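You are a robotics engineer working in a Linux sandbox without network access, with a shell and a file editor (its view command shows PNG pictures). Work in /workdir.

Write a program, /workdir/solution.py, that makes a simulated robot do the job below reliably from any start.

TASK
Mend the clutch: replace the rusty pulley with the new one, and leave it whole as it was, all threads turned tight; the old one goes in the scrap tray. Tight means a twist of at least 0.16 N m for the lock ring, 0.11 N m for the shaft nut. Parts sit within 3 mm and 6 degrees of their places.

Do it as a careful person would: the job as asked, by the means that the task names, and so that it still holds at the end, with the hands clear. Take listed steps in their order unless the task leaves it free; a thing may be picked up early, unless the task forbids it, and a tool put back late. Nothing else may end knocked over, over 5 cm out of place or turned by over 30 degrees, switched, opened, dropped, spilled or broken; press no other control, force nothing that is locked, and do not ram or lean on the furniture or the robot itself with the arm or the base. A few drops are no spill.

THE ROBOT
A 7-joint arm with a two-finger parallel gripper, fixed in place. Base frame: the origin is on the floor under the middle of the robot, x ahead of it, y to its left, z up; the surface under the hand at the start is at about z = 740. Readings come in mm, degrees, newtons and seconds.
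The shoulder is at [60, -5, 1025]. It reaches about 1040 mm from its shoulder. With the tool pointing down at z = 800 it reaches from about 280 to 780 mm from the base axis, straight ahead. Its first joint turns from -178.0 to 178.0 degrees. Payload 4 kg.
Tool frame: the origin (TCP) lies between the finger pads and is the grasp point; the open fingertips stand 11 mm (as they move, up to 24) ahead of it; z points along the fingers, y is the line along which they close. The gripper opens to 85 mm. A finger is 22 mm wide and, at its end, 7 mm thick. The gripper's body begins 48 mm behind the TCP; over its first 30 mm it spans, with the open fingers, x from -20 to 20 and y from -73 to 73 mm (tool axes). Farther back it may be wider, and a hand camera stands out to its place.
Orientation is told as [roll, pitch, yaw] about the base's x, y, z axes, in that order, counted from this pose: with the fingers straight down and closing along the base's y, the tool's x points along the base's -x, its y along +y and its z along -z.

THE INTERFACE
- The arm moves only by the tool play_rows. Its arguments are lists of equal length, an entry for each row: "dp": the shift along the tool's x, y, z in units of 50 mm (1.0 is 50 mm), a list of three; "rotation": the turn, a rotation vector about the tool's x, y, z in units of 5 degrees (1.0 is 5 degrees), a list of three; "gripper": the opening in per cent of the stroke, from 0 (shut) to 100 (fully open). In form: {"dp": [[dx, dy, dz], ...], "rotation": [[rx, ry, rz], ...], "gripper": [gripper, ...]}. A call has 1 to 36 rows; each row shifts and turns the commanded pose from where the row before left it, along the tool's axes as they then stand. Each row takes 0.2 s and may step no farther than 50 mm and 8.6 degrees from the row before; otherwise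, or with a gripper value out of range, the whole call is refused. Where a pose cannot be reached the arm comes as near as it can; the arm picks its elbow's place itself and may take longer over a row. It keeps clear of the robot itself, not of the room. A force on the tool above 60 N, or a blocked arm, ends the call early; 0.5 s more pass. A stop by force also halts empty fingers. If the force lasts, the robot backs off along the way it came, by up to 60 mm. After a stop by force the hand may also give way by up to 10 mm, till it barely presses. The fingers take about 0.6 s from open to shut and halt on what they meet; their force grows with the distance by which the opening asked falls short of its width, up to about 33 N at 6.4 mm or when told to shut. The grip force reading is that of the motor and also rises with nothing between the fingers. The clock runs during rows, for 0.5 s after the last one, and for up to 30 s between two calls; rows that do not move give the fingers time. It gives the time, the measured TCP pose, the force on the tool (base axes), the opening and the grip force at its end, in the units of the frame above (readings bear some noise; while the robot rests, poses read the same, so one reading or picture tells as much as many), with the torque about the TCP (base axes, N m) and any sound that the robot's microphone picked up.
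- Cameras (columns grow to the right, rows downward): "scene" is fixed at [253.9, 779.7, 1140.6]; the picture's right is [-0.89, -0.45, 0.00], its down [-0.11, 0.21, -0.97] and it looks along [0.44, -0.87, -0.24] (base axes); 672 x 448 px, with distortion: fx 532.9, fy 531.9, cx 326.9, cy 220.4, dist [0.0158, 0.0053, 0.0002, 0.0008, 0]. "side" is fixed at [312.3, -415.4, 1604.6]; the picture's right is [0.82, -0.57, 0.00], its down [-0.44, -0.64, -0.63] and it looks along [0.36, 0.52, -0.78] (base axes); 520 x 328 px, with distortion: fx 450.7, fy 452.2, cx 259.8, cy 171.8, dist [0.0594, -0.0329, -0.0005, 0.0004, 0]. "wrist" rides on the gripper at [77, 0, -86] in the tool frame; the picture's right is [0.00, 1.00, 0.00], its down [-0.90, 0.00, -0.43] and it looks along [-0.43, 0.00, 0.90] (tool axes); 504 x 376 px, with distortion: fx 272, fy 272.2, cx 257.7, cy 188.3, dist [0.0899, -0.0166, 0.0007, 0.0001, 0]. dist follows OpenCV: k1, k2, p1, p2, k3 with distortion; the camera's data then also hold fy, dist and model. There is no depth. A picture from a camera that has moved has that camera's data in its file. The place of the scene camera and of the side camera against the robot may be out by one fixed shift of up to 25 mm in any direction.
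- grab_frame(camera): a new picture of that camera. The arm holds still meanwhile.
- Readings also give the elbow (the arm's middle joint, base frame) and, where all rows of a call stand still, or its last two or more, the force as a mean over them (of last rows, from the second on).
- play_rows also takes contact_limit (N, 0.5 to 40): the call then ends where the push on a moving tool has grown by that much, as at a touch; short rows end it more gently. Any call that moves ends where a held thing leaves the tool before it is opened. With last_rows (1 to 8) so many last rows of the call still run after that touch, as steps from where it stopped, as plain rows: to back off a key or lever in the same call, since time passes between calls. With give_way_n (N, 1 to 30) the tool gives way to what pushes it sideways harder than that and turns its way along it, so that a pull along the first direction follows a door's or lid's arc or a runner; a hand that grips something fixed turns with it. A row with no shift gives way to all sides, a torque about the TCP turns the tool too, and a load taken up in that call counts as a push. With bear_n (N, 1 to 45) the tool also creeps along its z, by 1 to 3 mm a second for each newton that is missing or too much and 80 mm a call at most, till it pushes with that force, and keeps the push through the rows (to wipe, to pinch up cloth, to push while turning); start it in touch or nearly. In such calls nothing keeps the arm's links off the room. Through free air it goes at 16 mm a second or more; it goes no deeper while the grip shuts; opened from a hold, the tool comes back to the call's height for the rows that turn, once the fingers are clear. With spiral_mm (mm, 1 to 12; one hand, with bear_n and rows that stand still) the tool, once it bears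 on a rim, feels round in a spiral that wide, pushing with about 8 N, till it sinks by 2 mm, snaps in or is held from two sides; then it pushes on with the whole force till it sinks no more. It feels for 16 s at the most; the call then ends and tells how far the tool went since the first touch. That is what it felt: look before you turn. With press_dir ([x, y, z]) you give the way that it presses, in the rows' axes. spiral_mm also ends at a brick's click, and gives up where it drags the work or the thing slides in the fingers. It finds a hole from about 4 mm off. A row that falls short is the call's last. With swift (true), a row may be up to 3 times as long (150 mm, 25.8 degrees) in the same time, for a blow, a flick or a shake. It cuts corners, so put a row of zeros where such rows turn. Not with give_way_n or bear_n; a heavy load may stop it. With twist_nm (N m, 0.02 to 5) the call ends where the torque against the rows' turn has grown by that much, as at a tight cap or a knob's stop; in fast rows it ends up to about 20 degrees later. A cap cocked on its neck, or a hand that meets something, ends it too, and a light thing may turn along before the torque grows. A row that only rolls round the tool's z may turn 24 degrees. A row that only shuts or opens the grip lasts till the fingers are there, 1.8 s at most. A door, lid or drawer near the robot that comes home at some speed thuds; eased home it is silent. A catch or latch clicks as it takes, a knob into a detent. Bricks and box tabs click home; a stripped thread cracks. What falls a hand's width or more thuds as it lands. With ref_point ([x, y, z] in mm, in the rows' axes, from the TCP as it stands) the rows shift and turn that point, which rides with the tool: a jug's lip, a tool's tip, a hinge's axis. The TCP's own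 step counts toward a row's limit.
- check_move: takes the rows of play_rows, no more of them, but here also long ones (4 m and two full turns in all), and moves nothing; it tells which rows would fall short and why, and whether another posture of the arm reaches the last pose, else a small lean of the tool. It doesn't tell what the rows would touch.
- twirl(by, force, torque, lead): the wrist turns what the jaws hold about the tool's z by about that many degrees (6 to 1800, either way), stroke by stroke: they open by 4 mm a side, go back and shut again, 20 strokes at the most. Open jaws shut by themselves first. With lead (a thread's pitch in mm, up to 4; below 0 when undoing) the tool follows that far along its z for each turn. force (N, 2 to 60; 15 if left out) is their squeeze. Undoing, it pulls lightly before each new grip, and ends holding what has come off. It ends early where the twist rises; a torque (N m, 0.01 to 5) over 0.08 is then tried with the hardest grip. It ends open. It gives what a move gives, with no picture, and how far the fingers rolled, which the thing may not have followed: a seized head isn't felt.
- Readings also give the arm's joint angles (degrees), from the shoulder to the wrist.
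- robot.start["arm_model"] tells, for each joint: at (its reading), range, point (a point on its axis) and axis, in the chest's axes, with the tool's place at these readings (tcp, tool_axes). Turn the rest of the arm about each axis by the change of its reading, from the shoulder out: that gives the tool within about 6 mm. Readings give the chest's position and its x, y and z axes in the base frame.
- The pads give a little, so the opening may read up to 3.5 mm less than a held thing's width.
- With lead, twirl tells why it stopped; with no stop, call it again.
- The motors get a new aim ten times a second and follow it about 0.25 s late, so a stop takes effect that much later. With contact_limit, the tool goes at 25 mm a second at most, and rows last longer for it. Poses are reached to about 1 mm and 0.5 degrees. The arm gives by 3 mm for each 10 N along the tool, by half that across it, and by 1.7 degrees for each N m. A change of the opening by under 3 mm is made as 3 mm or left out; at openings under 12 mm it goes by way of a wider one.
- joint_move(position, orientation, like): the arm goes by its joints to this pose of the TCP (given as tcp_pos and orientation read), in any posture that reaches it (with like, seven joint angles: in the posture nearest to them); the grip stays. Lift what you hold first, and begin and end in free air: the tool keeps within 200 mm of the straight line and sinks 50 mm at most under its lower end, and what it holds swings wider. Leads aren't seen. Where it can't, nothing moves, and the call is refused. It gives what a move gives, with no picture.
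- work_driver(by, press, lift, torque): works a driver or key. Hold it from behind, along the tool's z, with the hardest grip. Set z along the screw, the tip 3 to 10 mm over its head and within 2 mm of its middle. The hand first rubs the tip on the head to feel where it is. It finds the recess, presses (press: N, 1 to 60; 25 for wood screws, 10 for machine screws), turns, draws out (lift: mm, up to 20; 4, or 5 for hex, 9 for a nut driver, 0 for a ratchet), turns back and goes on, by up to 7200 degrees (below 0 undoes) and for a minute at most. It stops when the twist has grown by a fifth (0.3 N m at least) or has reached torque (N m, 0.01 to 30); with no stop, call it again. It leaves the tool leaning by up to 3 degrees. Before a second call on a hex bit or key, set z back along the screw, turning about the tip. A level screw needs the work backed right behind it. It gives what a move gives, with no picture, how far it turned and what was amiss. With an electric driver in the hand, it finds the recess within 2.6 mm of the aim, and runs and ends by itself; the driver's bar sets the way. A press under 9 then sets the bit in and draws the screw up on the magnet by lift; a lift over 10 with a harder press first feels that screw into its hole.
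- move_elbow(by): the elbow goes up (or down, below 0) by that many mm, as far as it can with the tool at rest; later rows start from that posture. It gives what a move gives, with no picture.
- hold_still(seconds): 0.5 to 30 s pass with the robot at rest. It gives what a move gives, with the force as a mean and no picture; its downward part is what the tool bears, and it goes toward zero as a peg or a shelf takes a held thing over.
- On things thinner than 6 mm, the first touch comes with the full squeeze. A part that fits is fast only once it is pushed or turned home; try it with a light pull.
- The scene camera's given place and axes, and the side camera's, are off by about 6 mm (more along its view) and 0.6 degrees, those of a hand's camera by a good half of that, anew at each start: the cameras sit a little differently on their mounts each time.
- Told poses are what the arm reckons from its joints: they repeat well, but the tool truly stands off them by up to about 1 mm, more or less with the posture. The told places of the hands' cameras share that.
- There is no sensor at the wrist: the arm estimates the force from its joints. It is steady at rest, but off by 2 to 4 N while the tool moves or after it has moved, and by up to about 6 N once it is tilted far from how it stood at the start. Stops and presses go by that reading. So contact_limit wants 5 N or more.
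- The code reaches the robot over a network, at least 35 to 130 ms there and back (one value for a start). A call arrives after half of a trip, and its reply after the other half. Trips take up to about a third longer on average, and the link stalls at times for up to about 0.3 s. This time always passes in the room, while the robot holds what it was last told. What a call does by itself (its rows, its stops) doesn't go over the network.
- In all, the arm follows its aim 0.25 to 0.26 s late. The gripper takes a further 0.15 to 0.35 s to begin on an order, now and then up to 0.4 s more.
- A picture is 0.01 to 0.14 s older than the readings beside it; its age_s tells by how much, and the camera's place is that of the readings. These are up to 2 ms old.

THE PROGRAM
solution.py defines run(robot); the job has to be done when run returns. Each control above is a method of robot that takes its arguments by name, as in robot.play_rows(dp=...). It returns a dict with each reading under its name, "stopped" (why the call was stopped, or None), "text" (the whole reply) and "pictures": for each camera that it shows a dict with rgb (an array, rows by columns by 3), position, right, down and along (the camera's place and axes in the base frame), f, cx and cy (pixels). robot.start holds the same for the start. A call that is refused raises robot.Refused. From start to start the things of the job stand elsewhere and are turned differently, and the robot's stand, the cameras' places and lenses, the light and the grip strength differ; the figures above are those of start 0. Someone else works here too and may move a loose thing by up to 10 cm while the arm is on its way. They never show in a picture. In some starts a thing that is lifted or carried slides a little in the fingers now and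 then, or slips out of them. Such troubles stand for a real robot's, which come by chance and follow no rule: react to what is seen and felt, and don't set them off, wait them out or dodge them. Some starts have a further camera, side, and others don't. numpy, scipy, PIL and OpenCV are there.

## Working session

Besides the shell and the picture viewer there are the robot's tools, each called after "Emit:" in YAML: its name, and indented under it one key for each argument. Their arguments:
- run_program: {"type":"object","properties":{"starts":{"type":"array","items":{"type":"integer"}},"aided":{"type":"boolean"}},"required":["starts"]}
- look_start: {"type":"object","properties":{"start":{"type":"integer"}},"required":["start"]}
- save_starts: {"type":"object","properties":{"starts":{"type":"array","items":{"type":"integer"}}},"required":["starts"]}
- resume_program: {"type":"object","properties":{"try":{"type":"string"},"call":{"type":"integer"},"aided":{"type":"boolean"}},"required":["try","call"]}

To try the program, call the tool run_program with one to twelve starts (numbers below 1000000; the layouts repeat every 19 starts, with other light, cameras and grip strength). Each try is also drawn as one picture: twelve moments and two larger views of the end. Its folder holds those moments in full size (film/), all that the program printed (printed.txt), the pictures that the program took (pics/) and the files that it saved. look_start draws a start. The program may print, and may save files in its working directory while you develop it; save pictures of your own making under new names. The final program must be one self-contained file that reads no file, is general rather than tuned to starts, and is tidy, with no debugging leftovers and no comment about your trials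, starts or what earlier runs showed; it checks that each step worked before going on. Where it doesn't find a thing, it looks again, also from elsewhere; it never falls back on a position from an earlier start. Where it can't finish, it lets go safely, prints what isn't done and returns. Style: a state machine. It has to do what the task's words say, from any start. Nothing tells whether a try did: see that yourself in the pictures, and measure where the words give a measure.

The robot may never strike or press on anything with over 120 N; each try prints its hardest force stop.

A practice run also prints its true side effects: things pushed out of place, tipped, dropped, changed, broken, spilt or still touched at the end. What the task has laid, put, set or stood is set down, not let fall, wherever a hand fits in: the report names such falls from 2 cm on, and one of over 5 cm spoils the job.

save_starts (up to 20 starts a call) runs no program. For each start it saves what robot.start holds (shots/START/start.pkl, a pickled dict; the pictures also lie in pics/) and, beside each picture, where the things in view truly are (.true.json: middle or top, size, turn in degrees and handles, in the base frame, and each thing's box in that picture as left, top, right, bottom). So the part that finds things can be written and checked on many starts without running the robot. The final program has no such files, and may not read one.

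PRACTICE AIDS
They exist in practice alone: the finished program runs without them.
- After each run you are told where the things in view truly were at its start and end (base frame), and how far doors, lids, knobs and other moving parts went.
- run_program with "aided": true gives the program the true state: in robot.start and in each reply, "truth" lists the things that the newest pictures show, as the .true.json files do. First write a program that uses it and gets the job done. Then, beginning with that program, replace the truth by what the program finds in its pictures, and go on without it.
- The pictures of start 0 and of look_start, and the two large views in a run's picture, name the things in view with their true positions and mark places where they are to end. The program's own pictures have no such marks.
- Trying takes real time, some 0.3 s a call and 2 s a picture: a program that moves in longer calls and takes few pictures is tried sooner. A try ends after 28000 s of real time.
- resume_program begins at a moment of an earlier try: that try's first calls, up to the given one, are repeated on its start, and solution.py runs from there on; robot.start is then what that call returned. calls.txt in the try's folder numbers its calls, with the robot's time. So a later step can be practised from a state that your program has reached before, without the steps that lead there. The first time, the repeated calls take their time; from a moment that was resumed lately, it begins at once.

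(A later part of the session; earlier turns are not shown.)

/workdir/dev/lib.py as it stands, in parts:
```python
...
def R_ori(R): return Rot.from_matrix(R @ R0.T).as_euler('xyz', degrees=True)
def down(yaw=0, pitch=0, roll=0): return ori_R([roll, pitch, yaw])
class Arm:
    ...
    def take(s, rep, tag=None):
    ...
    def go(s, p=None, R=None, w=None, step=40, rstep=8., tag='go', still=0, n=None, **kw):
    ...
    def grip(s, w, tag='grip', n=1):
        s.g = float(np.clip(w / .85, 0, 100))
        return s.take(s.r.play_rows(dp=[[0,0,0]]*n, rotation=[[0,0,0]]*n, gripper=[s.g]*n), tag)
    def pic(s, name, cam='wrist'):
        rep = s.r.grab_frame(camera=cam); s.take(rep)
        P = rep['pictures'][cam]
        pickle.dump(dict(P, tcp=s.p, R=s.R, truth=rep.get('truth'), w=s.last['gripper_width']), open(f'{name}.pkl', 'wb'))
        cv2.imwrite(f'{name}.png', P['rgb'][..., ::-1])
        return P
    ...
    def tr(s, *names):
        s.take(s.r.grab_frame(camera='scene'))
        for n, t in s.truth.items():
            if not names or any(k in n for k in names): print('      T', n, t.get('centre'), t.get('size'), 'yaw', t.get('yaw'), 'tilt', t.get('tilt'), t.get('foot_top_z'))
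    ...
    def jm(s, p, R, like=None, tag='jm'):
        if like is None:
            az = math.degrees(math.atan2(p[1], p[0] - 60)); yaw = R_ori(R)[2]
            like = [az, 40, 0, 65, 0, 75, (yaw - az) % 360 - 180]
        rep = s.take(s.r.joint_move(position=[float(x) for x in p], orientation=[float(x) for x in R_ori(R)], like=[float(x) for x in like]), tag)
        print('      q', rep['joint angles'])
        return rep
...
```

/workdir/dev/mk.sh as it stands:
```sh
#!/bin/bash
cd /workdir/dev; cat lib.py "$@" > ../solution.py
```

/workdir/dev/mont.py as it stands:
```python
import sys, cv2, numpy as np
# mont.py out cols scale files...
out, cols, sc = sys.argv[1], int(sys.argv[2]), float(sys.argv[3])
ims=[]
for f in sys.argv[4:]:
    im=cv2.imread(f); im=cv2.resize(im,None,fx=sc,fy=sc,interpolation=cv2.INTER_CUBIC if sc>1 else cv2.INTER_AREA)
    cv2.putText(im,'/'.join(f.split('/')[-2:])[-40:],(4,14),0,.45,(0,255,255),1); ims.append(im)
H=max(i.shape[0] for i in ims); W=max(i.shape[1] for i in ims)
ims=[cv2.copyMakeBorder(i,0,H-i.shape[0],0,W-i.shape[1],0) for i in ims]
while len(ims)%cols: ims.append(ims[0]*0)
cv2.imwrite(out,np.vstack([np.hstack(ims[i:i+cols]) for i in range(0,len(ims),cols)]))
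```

```bash
cd /workdir/runs/012*; cut -c1-175 printed.txt | head -22;  python3 /workdir/dev/mont.py /tmp/a.png 2 1.1 w[0234].png
```

```text
[jm] t=10.1 p=[499.7, 199.9, 1000.0] o=[0.3, 0.0, -179.9] F=[-1.9, 0.7, -0.5] T=[-0.29, -0.17, 0.06] w=85.1 gf=0.0 stop=None
      q [15.9, 26.7, -13.4, 81.1, 6.5, 73.1, -29.8]
[go] t=12.1 p=[591.3, 218.4, 829.8] o=[-0.2, -0.1, -180.0] F=[-2.0, -0.4, -0.5] T=[0.06, -0.54, -0.07] w=50.4 gf=0.1 stop=None
[go] t=14.4 p=[591.4, 218.1, 775.9] o=[-0.2, -0.1, -180.0] F=[-1.1, 2.7, 1.2] T=[-0.47, -0.37, 0.06] w=50.4 gf=0.1 stop=None
[grip] t=16.5 p=[591.2, 216.9, 776.1] o=[0.1, -0.1, 179.8] F=[-1.8, -1.0, 3.5] T=[-0.25, 0.01, -0.02] w=36.7 gf=38.2 stop=None
[go] t=19.9 p=[591.8, 218.7, 795.8] o=[-0.2, 0.1, 179.9] F=[-1.7, -0.5, -7.0] T=[0.44, -0.11, -0.23] w=36.7 gf=38.8 stop=None
      T new pulley [592.0, 189.0, 781.0] [96.0, 96.0, 26.0] yaw 126.0 tilt 0 [768.0, 795.0]
[hold] t=22.6 p=[591.9, 218.7, 795.8] o=[-0.2, 0.1, 179.9] F=[-2.0, -0.4, -7.3] T=[0.43, -0.16, -0.24] w=36.7 gf=38.7 stop=None
[go] t=25.0 p=[591.7, 218.0, 785.8] o=[-0.2, 0.1, 179.9] F=[-0.5, 0.4, -3.6] T=[0.17, 0.14, 0.01] w=36.7 gf=38.8 stop=None
[hold] t=27.6 p=[591.7, 218.0, 785.7] o=[-0.2, 0.1, 179.9] F=[-0.4, 0.7, -3.9] T=[0.14, 0.15, 0.01] w=36.7 gf=39.0 stop=None
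[go] t=30.6 p=[591.6, 218.6, 845.8] o=[-0.2, 0.1, 179.9] F=[-1.6, 0.9, -5.4] T=[0.12, -0.2, -0.31] w=36.7 gf=39.2 stop=None
[go] t=33.1 p=[591.5, 218.4, 845.7] o=[50.2, 0.0, -179.8] F=[0.2, -0.4, -6.5] T=[-0.14, -0.22, 0.24] w=36.7 gf=39.3 stop=None
      T new pulley [592.0, 189.0, 859.0] [96.0, 96.0, 26.0] yaw 139.0 tilt 50 [799.0, 919.0]
[go] t=37.3 p=[591.4, 219.5, 848.5] o=[-58.6, 0.7, 179.9] F=[-0.9, 4.7, -1.4] T=[-1.14, -0.36, -0.16] w=36.7 gf=38.6 stop=None
      T new pulley [592.0, 216.0, 816.0] [96.0, 96.0, 26.0] yaw 145.0 tilt 59 [752.0, 880.0]
[go] t=40.0 p=[570.3, 258.5, 798.8] o=[-1.5, -0.7, 179.9] F=[-1.2, 0.6, -7.0] T=[0.09, 0.0, -0.06] w=36.7 gf=39.1 stop=None
[go] t=43.4 p=[571.5, 257.6, 776.6] o=[-0.2, -0.1, 179.9] F=[-1.9, 1.5, -3.9] T=[-0.01, -0.19, 0.04] w=36.7 gf=38.8 stop=stopped in row 14: the force on the tool changed by as
[grip] t=44.4 p=[571.7, 257.6, 777.0] o=[-0.2, 0.0, 179.8] F=[-2.3, 0.7, 0.8] T=[-0.06, -0.14, -0.09] w=50.4 gf=0.1 stop=None
[go] t=46.8 p=[571.3, 257.4, 786.1] o=[-0.2, -0.1, 179.8] F=[-0.6, 1.1, -2.1] T=[-0.1, 0.0, -0.14] w=50.4 gf=0.1 stop=None
[hold] t=49.3 p=[571.3, 257.4, 786.1] o=[-0.2, -0.1, 179.8] F=[-0.7, 0.9, -1.8] T=[-0.06, 0.0, -0.13] w=50.4 gf=0.1 stop=None
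[go] t=50.3 p=[571.2, 257.1, 846.4] o=[-0.2, 0.0, 179.8] F=[-0.7, 1.7, 0.2] T=[-0.24, -0.28, -0.13] w=50.4 gf=0.1 stop=None
rel 0 off 31.0 push 4.6 | off 37.8 w 77.6 gf 0.1 | w 79.9 gf 0.1 Fz -0.6 z [749.0, 775.0] tilt 0
```

View /tmp/a.png

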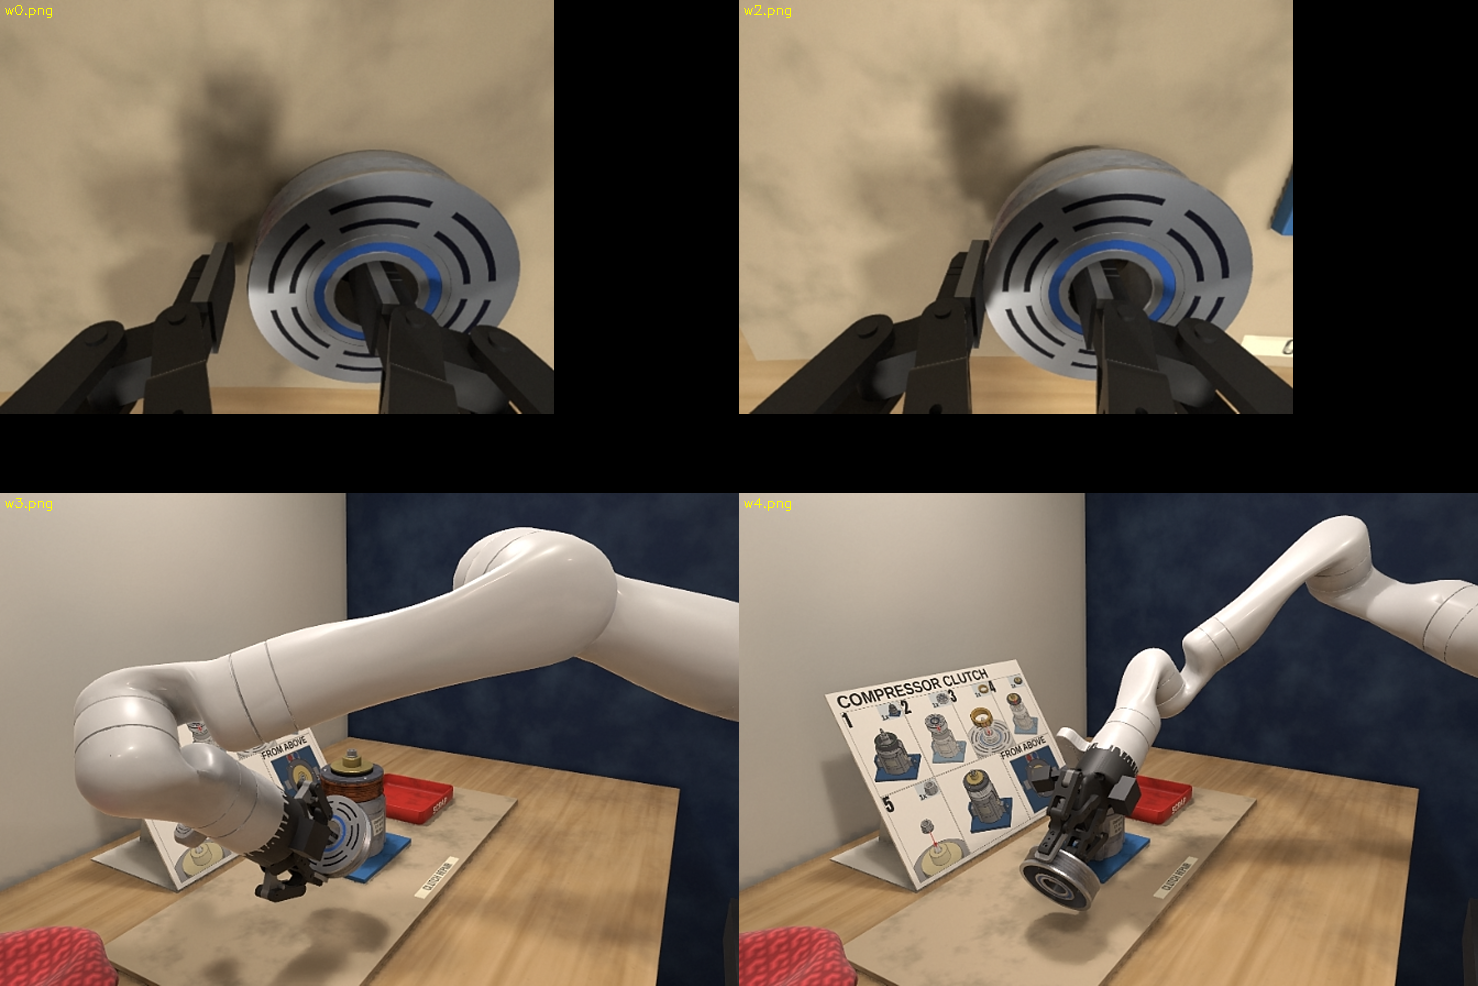

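```bash
cd /workdir/dev; cat >> lib.py <<'EOF'
def rel(a, dp=(0, 0, 0), n=1, still=0, w=None, tag='rel', **kw):
    if w is not None: a.g = float(np.clip(w / .85, 0, 100))
    v = (a.R.T @ np.array(dp, float) / n / 50).tolist()
    return a.take(a.r.play_rows(dp=[v]*n + [[0,0,0]]*still, rotation=[[0,0,0]]*(n+still), gripper=[a.g]*(n+still), **kw), tag)
def short(a, name, d=None, C=None):
    r = a.last; a.take(a.r.grab_frame(camera='scene')); t = a.truth[name]
    F = np.array(r['force']); off = (a.p - C) @ d
    print(f"off {off:.1f} z {a.p[2]:.1f} o {r['orientation']} P {F @ d:.1f} Fz {F[2]:.1f} w {r['gripper_width']} gf {r['gripper_force']} | {t['centre']} yaw {t['yaw']} tilt {t['tilt']} {t['foot_top_z']} {str(r['stopped'])[:40]}")
EOF
cat > e10.py <<'EOF'
def run(robot):
    a = Arm(robot)
    C = np.array([661, 30, 0.])
    a.go([520, 100, 1020]); a.jm([560, 30, 1020], down(180))
    for k, (yaw, push, z) in enumerate([(191.25, 4, 860), (191.25, 2, 862)]):
        a.tr('rusty')
        Y = down(yaw + a.truth['rusty pulley']['yaw'] + 90); d = -Y[:, 0]
        print('=== trial', yaw, push, z)
        a.go(C + 38 * d + [0, 0, 940], Y, w=85, still=2, tag=None)
        a.go(C + 38 * d + [0, 0, z], Y, still=3, step=15, tag=None)
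        a.go(C + (30.5 - push) * d + [0, 0, z], Y, step=1, still=3, tag=None); short(a, 'rusty pulley', d, C)
        a.grip(0, n=3, tag=None); short(a, 'rusty pulley', d, C)
        for i in range(12):
            r = rel(a, [0, 0, 4], 4, 2, tag=None); short(a, 'rusty pulley', d, C); a.pic(f'c{k}_{i}')
            if r['stopped'] or r['gripper_width'] < 72: break
        a.grip(85, tag=None)
        a.go(a.p + 8 * d, tag=None); a.go(a.p + [0, 0, 60], tag=None); a.tr('rusty')
    N = np.array([725, 283, 0.]); u = -N / np.linalg.norm(N)
    Y = down(math.degrees(math.atan2(u[1], u[0])) - 90)
    a.go([600, 200, 950], Y, tag=None)
    a.go(N + 31 * u + [0, 0, 830], Y, w=50, still=2); a.go(N + 31 * u + [0, 0, 790], Y, still=3, step=10); a.grip(0, n=3)
    for i in range(14): rel(a, [0, 0, -3], 3, 2, tag=None); short(a, 'new pulley', u, N)
EOF
./mk.sh e10.py
```

```text
(no output)
```

Emit:
resume_program:
  try: "006_start0"
  call: 97
  aided: true

```text
start 0: the program ran to its end; ended at 551 s after 119 calls; force stops 1, the hardest at 61 N; side effects: ac pulley is still touched; picture: runs/013_start0/film.png
truly, at the start (base frame, mm): new pulley middle [725.0, 283.0, 762.0], turned 34.0 degrees; drive plate middle [661.0, 30.0, 893.0], turned -90.0 degrees; shaft nut middle [661.0, 30.0, 911.0], turned -90.0 degrees; rusty pulley middle [661.0, 30.0, 866.0], turned -90.0 degrees; scrap tray top [681.0, -185.0, 753.0], turned -90.0 degrees
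truly, at the end (base frame, mm): new pulley middle [659.0, 276.0, 762.0], turned 30.0 degrees; drive plate middle [481.0, -90.0, 760.0], turned -90.0 degrees; lock ring middle [541.0, 221.0, 753.0], turned 90.0 degrees; shaft nut middle [562.0, 151.0, 753.0], turned 30.0 degrees; rusty pulley middle [662.0, 31.0, 866.0], turned -97.0 degrees; scrap tray top [682.0, -184.0, 753.0], turned -90.0 degrees; small compressor middle [662.0, 31.0, 833.0], turned -90.0 degrees; clutch repair board middle [647.0, 31.0, 744.0], turned -90.0 degrees; clutch leaflet middle [911.0, 30.0, 873.0], turned -90.0 degrees
9.0 tilt 1 [858.0, 886.0] None
off 40.5 z 899.1 o [0.0, -1.7, -167.9] P 24.1 Fz 8.1 w 54.3 gf 25.7 | [671.0, 31.0, 875.0] yaw -89.0 tilt 4 [859.0, 892.0] None
      T rusty pulley [662.0, 31.0, 866.0] [96.0, 96.0, 26.0] yaw -97.0 tilt 0 [853.0, 879.0]
[go] t=525.1 p=[695.7, 272.0, 829.6] o=[0.1, 0.0, 111.7] F=[1.1, -0.1, 1.6] T=[-0.29, 0.36, 0.05] w=50.5 gf=0.1 stop=None
      > stops so far: 1
[go] t=527.1 p=[696.8, 272.1, 794.7] o=[0.0, 0.0, 111.2] F=[-0.9, -1.9, 6.9] T=[-0.12, 0.31, 0.09] w=50.9 gf=1.3 stop=None
      > stops so far: 1
[grip] t=528.8 p=[695.5, 271.6, 797.7] o=[0.0, 0.1, 111.2] F=[-5.3, -3.3, 11.3] T=[0.11, 0.25, 0.06] w=0.0 gf=23.0 stop=None
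      > stops so far: 1
off 31.3 z 797.7 o [0.1, 0.1, 111.2] P 8.8 Fz 14.8 w 0.0 gf 22.9 | [659.0, 276.0, 762.0] yaw 30.0 tilt 0 [749.0, 775.0] None
off 31.3 z 797.7 o [-0.1, 0.0, 111.2] P 9.6 Fz 18.5 w 0.0 gf 23.3 | [659.0, 276.0, 762.0] yaw 30.0 tilt 0 [749.0, 775.0] None
off 31.3 z 797.7 o [-0.1, 0.0, 111.2] P 11.6 Fz 22.3 w 0.0 gf 23.3 | [659.0, 276.0, 762.0] yaw 30.0 tilt 0 [749.0, 775.0] None
off 31.2 z 797.7 o [-0.2, 0.0, 111.2] P 13.2 Fz 26.1 w 0.0 gf 22.6 | [659.0, 276.0, 762.0] yaw 30.0 tilt 0 [749.0, 775.0] None
off 31.2 z 797.7 o [-0.2, 0.0, 111.2] P 15.1 Fz 30.0 w 0.0 gf 22.5 | [659.0, 276.0, 762.0] yaw 30.0 tilt 0 [749.0, 775.0] None
off 31.1 z 797.7 o [-0.3, 0.0, 111.2] P 17.0 Fz 33.9 w 0.0 gf 23.0 | [659.0, 276.0, 762.0] yaw 30.0 tilt 0 [749.0, 775.0] None
off 31.1 z 797.7 o [-0.3, 0.0, 111.2] P 18.8 Fz 37.6 w 0.0 gf 23.6 | [659.0, 276.0, 762.0] yaw 30.0 tilt 0 [749.0, 775.0] None
off 31.1 z 797.6 o [-0.3, 0.0, 111.2] P 20.7 Fz 41.6 w 0.0 gf 22.7 | [659.0, 276.0, 762.0] yaw 30.0 tilt 0 [749.0, 775.0] None
off 31.1 z 797.6 o [-0.4, 0.0, 111.2] P 22.7 Fz 45.4 w 0.0 gf 23.2 | [659.0, 276.0, 762.0] yaw 30.0 tilt 0 [749.0, 775.0] None
off 31.0 z 797.6 o [-0.4, 0.0, 111.1] P 24.6 Fz 49.3 w 0.0 gf 22.4 | [659.0, 276.0, 762.0] yaw 30.0 tilt 0 [749.0, 775.0] None
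off 30.9 z 797.6 o [-0.4, 0.0, 111.1] P 26.5 Fz 53.1 w 0.0 gf 22.7 | [659.0, 276.0, 762.0] yaw 30.0 tilt 0 [749.0, 775.0] None
off 30.2 z 797.8 o [-0.2, 0.0, 111.1] P 2.4 Fz 5.0 w 0.0 gf 25.5 | [659.0, 276.0, 762.0] yaw 30.0 tilt 0 [749.0, 775.0] stopped in row 3: the force on the tool 
off 29.0 z 797.6 o [-0.5, 0.0, 111.1] P 3.7 Fz 8.5 w 0.0 gf 25.4 | [659.0, 276.0, 762.0] yaw 30.0 tilt 0 [749.0, 775.0] None
off 29.0 z 797.5 o [-0.5, 0.0, 111.1] P 5.3 Fz 12.4 w 0.0 gf 25.5 | [659.0, 276.0, 762.0] yaw 30.0 tilt 0 [749.0, 775.0] None
```

```bash
cd /workdir/runs/013*; cut -c1-175 printed.txt | head -n -14
```

```text
[go] t=445.0 p=[518.9, 100.7, 1020.2] o=[-0.1, 0.1, 0.2] F=[1.5, 0.2, 1.3] T=[0.13, 0.25, 0.03] w=85.1 gf=0.0 stop=None
[jm] t=453.6 p=[560.0, 30.2, 1020.1] o=[0.0, 0.0, -179.8] F=[-1.3, 0.0, 1.9] T=[0.16, -0.13, 0.05] w=85.1 gf=0.1 stop=None
      q [0.4, 27.6, -4.7, 75.0, 2.2, 77.4, -4.9]
      T rusty pulley [661.0, 30.0, 866.0] [96.0, 96.0, 26.0] yaw -90.0 tilt 0 [853.0, 879.0]
=== trial 191.25 4 860
off 30.5 z 859.9 o [-0.2, -0.5, -169.0] P 7.2 Fz 5.0 w 85.5 gf 0.4 | [661.0, 30.0, 866.0] yaw -90.0 tilt 0 [853.0, 879.0] None
off 30.4 z 859.9 o [-0.2, -0.3, -168.6] P 6.6 Fz 5.6 w 85.5 gf 32.6 | [661.0, 30.0, 866.0] yaw -90.0 tilt 0 [853.0, 879.0] None
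off 30.3 z 860.0 o [-0.2, -0.4, -168.7] P 4.7 Fz -0.4 w 85.5 gf 31.6 | [661.0, 30.0, 866.0] yaw -90.0 tilt 0 [853.0, 879.0] None
off 31.0 z 860.8 o [-0.3, -0.9, -168.8] P 3.4 Fz -6.0 w 85.5 gf 31.5 | [661.0, 30.0, 866.0] yaw -90.0 tilt 1 [853.0, 880.0] None
off 31.4 z 862.9 o [-0.3, -1.1, -168.9] P 5.9 Fz -10.7 w 85.1 gf 30.6 | [661.0, 30.0, 868.0] yaw -90.0 tilt 1 [855.0, 882.0] None
off 31.9 z 865.0 o [-0.2, -1.2, -168.8] P 5.2 Fz -13.7 w 84.4 gf 28.2 | [661.0, 30.0, 870.0] yaw -90.0 tilt 1 [856.0, 884.0] None
off 32.0 z 867.6 o [-0.2, -1.4, -168.6] P 6.4 Fz -13.8 w 84.4 gf 27.8 | [661.0, 30.0, 873.0] yaw -89.0 tilt 1 [859.0, 887.0] None
off 32.2 z 869.1 o [-0.3, -1.5, -168.7] P 5.0 Fz -16.9 w 84.0 gf 27.2 | [661.0, 30.0, 874.0] yaw -89.0 tilt 1 [860.0, 888.0] None
off 32.4 z 869.8 o [-0.3, -1.8, -168.7] P 2.5 Fz -20.3 w 84.0 gf 32.1 | [661.0, 30.0, 874.0] yaw -89.0 tilt 1 [860.0, 889.0] None
off 32.7 z 870.2 o [-0.3, -2.0, -168.7] P 4.6 Fz -20.8 w 83.6 gf 30.9 | [661.0, 30.0, 875.0] yaw -89.0 tilt 1 [860.0, 889.0] None
off 32.6 z 870.3 o [-0.3, -2.2, -168.7] P 3.1 Fz -21.2 w 83.6 gf 30.9 | [661.0, 30.0, 875.0] yaw -89.0 tilt 2 [860.0, 889.0] None
off 32.8 z 870.2 o [-0.3, -2.4, -168.7] P 2.7 Fz -21.4 w 83.6 gf 31.2 | [661.0, 30.0, 875.0] yaw -89.0 tilt 2 [860.0, 889.0] None
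off 32.9 z 870.3 o [-0.3, -2.7, -168.8] P 4.6 Fz -4.8 w 83.2 gf 30.4 | [661.0, 30.0, 875.0] yaw -89.0 tilt 1 [860.0, 889.0] stopped in row 6: the arm was blocked; t
      T rusty pulley [661.0, 31.0, 866.0] [96.0, 96.0, 26.0] yaw -89.0 tilt 0 [853.0, 879.0]
      T rusty pulley [661.0, 31.0, 866.0] [96.0, 96.0, 26.0] yaw -89.0 tilt 0 [853.0, 879.0]
=== trial 191.25 2 862
off 30.7 z 861.6 o [0.0, -0.4, -167.9] P 4.2 Fz 1.4 w 85.5 gf 0.7 | [661.0, 30.0, 866.0] yaw -89.0 tilt 0 [853.0, 879.0] None
off 30.9 z 861.9 o [0.0, -0.5, -167.5] P 5.1 Fz 2.4 w 84.7 gf 30.1 | [662.0, 30.0, 866.0] yaw -89.0 tilt 0 [853.0, 879.0] None
off 30.9 z 862.0 o [-0.1, -0.7, -167.5] P 3.9 Fz -3.7 w 84.7 gf 29.8 | [662.0, 30.0, 866.0] yaw -89.0 tilt 0 [853.0, 879.0] None
off 32.9 z 863.3 o [0.0, -0.9, -167.5] P 4.4 Fz -5.5 w 83.6 gf 32.1 | [662.0, 30.0, 866.0] yaw -89.0 tilt 0 [853.0, 880.0] None
off 33.9 z 864.9 o [-0.1, -1.2, -167.5] P 5.6 Fz -9.2 w 82.8 gf 29.6 | [661.0, 30.0, 867.0] yaw -89.0 tilt 1 [853.0, 880.0] None
off 34.0 z 865.2 o [-0.2, -1.4, -167.6] P 3.7 Fz -13.4 w 82.8 gf 28.8 | [661.0, 30.0, 867.0] yaw -89.0 tilt 1 [853.0, 881.0] None
off 35.2 z 870.8 o [-0.1, -1.4, -167.7] P 8.0 Fz -11.4 w 81.7 gf 32.5 | [662.0, 30.0, 871.0] yaw -89.0 tilt 1 [857.0, 885.0] None
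off 35.1 z 870.9 o [-0.2, -1.4, -167.7] P 6.6 Fz -16.1 w 81.7 gf 32.4 | [662.0, 30.0, 871.0] yaw -89.0 tilt 1 [857.0, 885.0] None
off 36.9 z 874.1 o [-0.3, -2.1, -167.7] P 9.8 Fz -15.6 w 80.2 gf 31.8 | [662.0, 31.0, 872.0] yaw -89.0 tilt 1 [858.0, 886.0] None
off 36.8 z 874.1 o [-0.3, -2.2, -167.7] P 6.6 Fz -20.9 w 80.2 gf 32.7 | [662.0, 31.0, 872.0] yaw -89.0 tilt 1 [858.0, 886.0] None
off 36.9 z 874.2 o [-0.3, -2.4, -167.8] P 4.5 Fz -22.0 w 79.4 gf 32.2 | [662.0, 31.0, 872.0] yaw -89.0 tilt 1 [858.0, 886.0] None
off 40.5 z 899.1 o [0.0, -1.7, -167.9] P 24.1 Fz 8.1 w 54.3 gf 25.7 | [671.0, 31.0, 875.0] yaw -89.0 tilt 4 [859.0, 892.0] None
      T rusty pulley [662.0, 31.0, 866.0] [96.0, 96.0, 26.0] yaw -97.0 tilt 0 [853.0, 879.0]
[go] t=525.1 p=[695.7, 272.0, 829.6] o=[0.1, 0.0, 111.7] F=[1.1, -0.1, 1.6] T=[-0.29, 0.36, 0.05] w=50.5 gf=0.1 stop=None
      > stops so far: 1
[go] t=527.1 p=[696.8, 272.1, 794.7] o=[0.0, 0.0, 111.2] F=[-0.9, -1.9, 6.9] T=[-0.12, 0.31, 0.09] w=50.9 gf=1.3 stop=None
      > stops so far: 1
[grip] t=528.8 p=[695.5, 271.6, 797.7] o=[0.0, 0.1, 111.2] F=[-5.3, -3.3, 11.3] T=[0.11, 0.25, 0.06] w=0.0 gf=23.0 stop=None
      > stops so far: 1
```

```bash
cd /workdir/dev; cat >> lib.py <<'EOF'
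def path(a, poses, w=None, tag=None, still=0, **kw):
    """rows through absolute commanded poses, from the tracked commanded pose a.cp, a.cR"""
    if w is not None: a.g = float(np.clip(w / .85, 0, 100))
    dp, rot = [], []
    for p, R in poses:
        dp.append((a.cR.T @ (p - a.cp) / 50).tolist()); rot.append((np.degrees(Rot.from_matrix(a.cR.T @ R).as_rotvec()) / 5).tolist())
        a.cp, a.cR = np.array(p, float), R
    dp += [[0,0,0]]*still; rot += [[0,0,0]]*still
    r = a.take(a.r.play_rows(dp=dp, rotation=rot, gripper=[a.g]*len(dp), **kw), tag)
    if r['stopped']: a.cp, a.cR = a.p, a.R
    return r
def line(a, p, R=None, step=30, rstep=8, **kw):
    R = a.cR if R is None else R; p = np.array(p, float)
    rv = Rot.from_matrix(a.cR.T @ R).as_rotvec()
    n = max(1, int(math.ceil(max(np.linalg.norm(p - a.cp) / step, np.degrees(np.linalg.norm(rv)) / rstep))))
    P = [(a.cp + (p - a.cp) * i / n, a.cR @ Rot.from_rotvec(rv * i / n).as_matrix()) for i in range(1, n + 1)]
    for i in range(0, n, 32):
        r = path(a, P[i:i+32], **kw)
        if r['stopped']: break
    return r
def jmc(a, p, R, **kw):
    a.jm(p, R, **kw); a.cp, a.cR = np.array(p, float), R
EOF
cat > e11.py <<'EOF'
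def run(robot):
    a = Arm(robot)
    C = np.array([661, 30, 0.])
    a.go([520, 100, 1020]); jmc(a, [560, 30, 1020], down(180))
    def pose(yaw, off, z, pitch=0):
        Y = down(yaw); return C - off * Y[:, 0] + [0, 0, z], down(yaw, pitch)
    def rep(): short(a, 'rusty pulley', -down(R_ori(a.R)[2])[:, 0], C)
    yaw = 191.25; z = 861; off = 26.5; pitch = 0.5
    line(a, *pose(yaw, 38, 940), w=85, still=2)
    line(a, *pose(yaw, 38, z), step=15, still=2)
    line(a, *pose(yaw, off, z, pitch), step=1, still=3); rep()
    a.grip(0, n=3, tag=None); rep()
    for i in range(14):
        sg = -1 if i % 2 == 0 else 1
        P = [pose(yaw + sg * 4 * j, off, z + .4 * j, pitch) for j in range(1, 11)]
        yaw += sg * 40; z += 4
        r = path(a, P, still=1); print(f'cmd z {z} pitch {pitch:.1f}', end=' '); rep(); a.pic(f'c{i:02d}'); a.pic(f's{i:02d}', 'scene')
        pitch += .7 * (0.5 - R_ori(a.R)[1])
        if r['stopped'] or r['gripper_width'] < 72: break
EOF
./mk.sh e11.py
```

```text
(no output)
```

Emit:
resume_program:
  try: "006_start0"
  call: 97
  aided: true

```text
start 0: the program ran to its end; ended at 492 s after 48 calls; force stops 0; side effects: ac worn is still touched; picture: runs/014_start0/film.png
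truly, at the start (base frame, mm): new pulley middle [725.0, 283.0, 762.0], turned 34.0 degrees; drive plate middle [661.0, 30.0, 893.0], turned -90.0 degrees; shaft nut middle [661.0, 30.0, 911.0], turned -90.0 degrees; rusty pulley middle [661.0, 30.0, 866.0], turned -90.0 degrees; scrap tray top [681.0, -185.0, 753.0], turned -90.0 degrees
truly, at the end (base frame, mm): new pulley middle [726.0, 283.0, 762.0], turned 34.0 degrees; drive plate middle [481.0, -91.0, 760.0], turned -90.0 degrees; lock ring middle [541.0, 221.0, 753.0], turned 90.0 degrees; shaft nut middle [562.0, 151.0, 753.0], turned 30.0 degrees; rusty pulley middle [670.0, 31.0, 894.0], turned -97.0 degrees; scrap tray top [682.0, -185.0, 753.0], turned -90.0 degrees; small compressor middle [667.0, 30.0, 835.0], turned -90.0 degrees; clutch repair board middle [647.0, 30.0, 744.0], turned -90.0 degrees; scrap tray middle [682.0, -185.0, 763.0], turned -90.0 degrees; clutch leaflet middle [911.0, 30.0, 873.0], turned -90.0 degrees
[go] t=445.0 p=[518.9, 100.7, 1020.2] o=[-0.1, 0.1, 0.2] F=[1.5, 0.2, 1.3] T=[0.13, 0.25, 0.03] w=85.1 gf=0.0 stop=None
[jm] t=453.6 p=[560.0, 30.2, 1020.1] o=[0.0, 0.0, -179.8] F=[-1.3, 0.0, 1.9] T=[0.16, -0.13, 0.05] w=85.1 gf=0.1 stop=None
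      q [0.4, 27.6, -4.7, 75.0, 2.2, 77.4, -4.9]
off 30.8 z 860.3 o [0.0, -0.1, -168.9] P 8.3 Fz 3.0 w 85.5 gf 0.4 | [661.0, 30.0, 866.0] yaw -90.0 tilt 0 [853.0, 879.0] None
off 30.6 z 860.4 o [-0.1, -0.2, -168.9] P 8.9 Fz 2.9 w 85.5 gf 31.0 | [661.0, 30.0, 866.0] yaw -90.0 tilt 0 [853.0, 879.0] None
cmd z 865 pitch 0.5 off 31.4 z 860.8 o [0.2, -0.4, 151.4] P 8.5 Fz -1.4 w 84.7 gf 28.6 | [661.0, 30.0, 866.0] yaw -130.0 tilt 0 [853.0, 879.0] None
cmd z 869 pitch 1.1 off 32.0 z 862.1 o [-0.3, -0.3, -169.1] P 8.3 Fz -6.9 w 84.4 gf 27.9 | [661.0, 30.0, 867.0] yaw -90.0 tilt 0 [854.0, 881.0] None
cmd z 873 pitch 1.7 off 32.4 z 865.9 o [0.3, 0.4, 151.4] P 9.0 Fz -5.1 w 84.0 gf 26.3 | [661.0, 30.0, 871.0] yaw -129.0 tilt 0 [858.0, 884.0] None
cmd z 877 pitch 1.8 off 32.8 z 869.3 o [-0.2, 0.3, -169.0] P 11.6 Fz -5.3 w 83.6 gf 31.9 | [662.0, 30.0, 874.0] yaw -90.0 tilt 0 [861.0, 888.0] None
cmd z 881 pitch 1.9 off 33.1 z 873.0 o [0.6, 0.5, 151.6] P 11.6 Fz -4.4 w 83.2 gf 30.2 | [662.0, 30.0, 878.0] yaw -129.0 tilt 1 [864.0, 892.0] None
cmd z 885 pitch 1.9 off 33.7 z 876.9 o [-0.3, 0.2, -168.8] P 14.2 Fz -5.4 w 82.8 gf 29.5 | [662.0, 30.0, 881.0] yaw -90.0 tilt 2 [866.0, 896.0] None
cmd z 889 pitch 2.1 off 34.1 z 879.9 o [0.4, 0.4, 151.7] P 12.8 Fz -7.9 w 82.5 gf 28.1 | [662.0, 30.0, 884.0] yaw -129.0 tilt 3 [868.0, 899.0] None
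cmd z 893 pitch 2.2 off 34.8 z 884.7 o [0.0, 0.4, -169.1] P 16.6 Fz -3.8 w 81.7 gf 32.1 | [663.0, 30.0, 888.0] yaw -91.0 tilt 4 [871.0, 904.0] None
cmd z 897 pitch 2.2 off 34.5 z 889.5 o [0.6, 0.5, 151.7] P 17.5 Fz -5.5 w 80.9 gf 29.3 | [664.0, 30.0, 891.0] yaw -129.0 tilt 6 [872.0, 910.0] None
cmd z 901 pitch 2.2 off 33.7 z 898.3 o [-0.2, 0.9, -168.5] P 19.7 Fz 3.7 w 71.8 gf 31.1 | [671.0, 31.0, 894.0] yaw -97.0 tilt 9 [871.0, 917.0] None
```

```bash
cd /workdir; ls; ls dev; ls runs; cat dev/lib.py; cat dev/e11.py
```

```text
dev
pics
runs
shots
solution.py
start0
e1.py
e10.py
e11.py
e2.py
e3.py
e4.py
e5.py
e6.py
e7.py
e8.py
e9.py
geo.py
kin.py
lib.py
mk.sh
mont.py
002_start0
003_start0
004_start0
005_start0
006_start0
007_start6
008_start6
009_start0
010_start0
011_start0
012_start6
013_start0
014_start0
import math, pickle
import numpy as np, cv2
from scipy.spatial.transform import Rotation as Rot
R0 = np.diag([-1., 1., -1.])
def ori_R(o): return Rot.from_euler('xyz', o, degrees=True).as_matrix() @ R0
def R_ori(R): return Rot.from_matrix(R @ R0.T).as_euler('xyz', degrees=True)
def down(yaw=0, pitch=0, roll=0): return ori_R([roll, pitch, yaw])
class Arm:
    def __init__(s, robot):
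        s.r = robot; s.n = 0; s.truth = {}
        s.take(robot.start); s.g = s.last['gripper_width'] / .85
        s.g = min(100, s.g)
    def take(s, rep, tag=None):
        if 'tcp_pos' in rep:
            s.last = rep; s.p = np.array(rep['tcp_pos'], float); s.R = ori_R(rep['orientation'])
        for t in (rep.get('truth') or []):
            if isinstance(t, dict): s.truth[t['name']] = t
        if tag:
            print(f"[{tag}] t={rep.get('time_s')} p={rep.get('tcp_pos')} o={rep.get('orientation')} F={rep.get('force')} T={rep.get('ft_torque')} w={rep.get('gripper_width')} gf={rep.get('gripper_force')} stop={str(rep.get('stopped'))[:150]}")
            known = ('stopped','mean force','time_s','tcp_pos','orientation','force:','ft_torque','gripper_width','gripper_force','elbow','chest','joint angles','truth','joints allow')
            for l in rep['text'].split('\n'):
                if not l.startswith(known): print('      >', l[:400])
        return rep
    def rows(s, p, R, step=40, rstep=8., n=None):
        rv = Rot.from_matrix(s.R.T @ R).as_rotvec()
        ang = np.degrees(np.linalg.norm(rv))
        if ang > 1 and abs(rv[2]) > .9999*np.linalg.norm(rv): rstep = max(rstep, 8)
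        n = n or max(1, int(math.ceil(max(np.linalg.norm(p - s.p) / step, ang / rstep))))
        dp = []; rot = []
        for i in range(n):
            Ri = s.R @ Rot.from_rotvec(rv * i / n).as_matrix()
            dp.append((Ri.T @ (p - s.p) / n / 50).tolist()); rot.append((np.degrees(rv) / n / 5).tolist())
        return dp, rot
    def go(s, p=None, R=None, w=None, step=40, rstep=8., tag='go', still=0, n=None, **kw):
        p = s.p if p is None else np.array(p, float); R = s.R if R is None else R
        if w is not None: s.g = float(np.clip(w / .85, 0, 100))
        dp, rot = s.rows(p, R, step, rstep, n)
        dp += [[0, 0, 0]] * still; rot += [[0, 0, 0]] * still
        for i in range(0, len(dp), 36):
            rep = s.take(s.r.play_rows(dp=dp[i:i+36], rotation=rot[i:i+36], gripper=[s.g]*len(dp[i:i+36]), **kw), tag)
            if rep['stopped']: break
        return rep
    def grip(s, w, tag='grip', n=1):
        s.g = float(np.clip(w / .85, 0, 100))
        return s.take(s.r.play_rows(dp=[[0,0,0]]*n, rotation=[[0,0,0]]*n, gripper=[s.g]*n), tag)
    def pic(s, name, cam='wrist'):
        rep = s.r.grab_frame(camera=cam); s.take(rep)
        P = rep['pictures'][cam]
        pickle.dump(dict(P, tcp=s.p, R=s.R, truth=rep.get('truth'), w=s.last['gripper_width']), open(f'{name}.pkl', 'wb'))
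        cv2.imwrite(f'{name}.png', P['rgb'][..., ::-1])
        return P
    def look(s, target, dist, R):
        c = np.array([77, 0, -86.]); a = np.array([-.4278, 0, .9038])
        return s.go(np.array(target, float) - R @ (c + a * dist), R)
    def tr(s, *names):
        s.take(s.r.grab_frame(camera='scene'))
        for n, t in s.truth.items():
            if not names or any(k in n for k in names): print('      T', n, t.get('centre'), t.get('size'), 'yaw', t.get('yaw'), 'tilt', t.get('tilt'), t.get('foot_top_z'))
    def twirl(s, tag='twirl', **kw):
        rep = s.take(s.r.twirl(**kw), tag); s.g = s.last['gripper_width'] / .85
        return rep
    def jm(s, p, R, like=None, tag='jm'):
        if like is None:
            az = math.degrees(math.atan2(p[1], p[0] - 60)); yaw = R_ori(R)[2]
            like = [az, 40, 0, 65, 0, 75, (yaw - az) % 360 - 180]
        rep = s.take(s.r.joint_move(position=[float(x) for x in p], orientation=[float(x) for x in R_ori(R)], like=[float(x) for x in like]), tag)
        print('      q', rep['joint angles'])
        return rep
def tip(w): return 24 - 57 * (1 - math.cos(math.asin((w / 2 - 5.2) / 57))) * .94
def level(az, up=0, side=1):
    a, u = math.radians(az), math.radians(up)
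    z = np.array([math.cos(a) * math.cos(u), math.sin(a) * math.cos(u), math.sin(u)])
    x = side * np.array([-math.sin(a), math.cos(a), 0])
    return np.stack([x, np.cross(z, x), z], 1)
def rel(a, dp=(0, 0, 0), n=1, still=0, w=None, tag='rel', **kw):
    if w is not None: a.g = float(np.clip(w / .85, 0, 100))
    v = (a.R.T @ np.array(dp, float) / n / 50).tolist()
    return a.take(a.r.play_rows(dp=[v]*n + [[0,0,0]]*still, rotation=[[0,0,0]]*(n+still), gripper=[a.g]*(n+still), **kw), tag)
def short(a, name, d=None, C=None):
    r = a.last; a.take(a.r.grab_frame(camera='scene')); t = a.truth[name]
    F = np.array(r['force']); off = (a.p - C) @ d
    print(f"off {off:.1f} z {a.p[2]:.1f} o {r['orientation']} P {F @ d:.1f} Fz {F[2]:.1f} w {r['gripper_width']} gf {r['gripper_force']} | {t['centre']} yaw {t['yaw']} tilt {t['tilt']} {t['foot_top_z']} {str(r['stopped'])[:40]}")
def path(a, poses, w=None, tag=None, still=0, **kw):
    """rows through absolute commanded poses, from the tracked commanded pose a.cp, a.cR"""
    if w is not None: a.g = float(np.clip(w / .85, 0, 100))
    dp, rot = [], []
    for p, R in poses:
        dp.append((a.cR.T @ (p - a.cp) / 50).tolist()); rot.append((np.degrees(Rot.from_matrix(a.cR.T @ R).as_rotvec()) / 5).tolist())
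        a.cp, a.cR = np.array(p, float), R
    dp += [[0,0,0]]*still; rot += [[0,0,0]]*still
    r = a.take(a.r.play_rows(dp=dp, rotation=rot, gripper=[a.g]*len(dp), **kw), tag)
    if r['stopped']: a.cp, a.cR = a.p, a.R
    return r
def line(a, p, R=None, step=30, rstep=8, **kw):
    R = a.cR if R is None else R; p = np.array(p, float)
    rv = Rot.from_matrix(a.cR.T @ R).as_rotvec()
    n = max(1, int(math.ceil(max(np.linalg.norm(p - a.cp) / step, np.degrees(np.linalg.norm(rv)) / rstep))))
    P = [(a.cp + (p - a.cp) * i / n, a.cR @ Rot.from_rotvec(rv * i / n).as_matrix()) for i in range(1, n + 1)]
    for i in range(0, n, 32):
        r = path(a, P[i:i+32], **kw)
        if r['stopped']: break
    return r
def jmc(a, p, R, **kw):
    a.jm(p, R, **kw); a.cp, a.cR = np.array(p, float), R
def run(robot):
    a = Arm(robot)
    C = np.array([661, 30, 0.])
    a.go([520, 100, 1020]); jmc(a, [560, 30, 1020], down(180))
    def pose(yaw, off, z, pitch=0):
        Y = down(yaw); return C - off * Y[:, 0] + [0, 0, z], down(yaw, pitch)
    def rep(): short(a, 'rusty pulley', -down(R_ori(a.R)[2])[:, 0], C)
    yaw = 191.25; z = 861; off = 26.5; pitch = 0.5
    line(a, *pose(yaw, 38, 940), w=85, still=2)
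    line(a, *pose(yaw, 38, z), step=15, still=2)
    line(a, *pose(yaw, off, z, pitch), step=1, still=3); rep()
    a.grip(0, n=3, tag=None); rep()
    for i in range(14):
        sg = -1 if i % 2 == 0 else 1
        P = [pose(yaw + sg * 4 * j, off, z + .4 * j, pitch) for j in range(1, 11)]
        yaw += sg * 40; z += 4
        r = path(a, P, still=1); print(f'cmd z {z} pitch {pitch:.1f}', end=' '); rep(); a.pic(f'c{i:02d}'); a.pic(f's{i:02d}', 'scene')
        pitch += .7 * (0.5 - R_ori(a.R)[1])
        if r['stopped'] or r['gripper_width'] < 72: break
```

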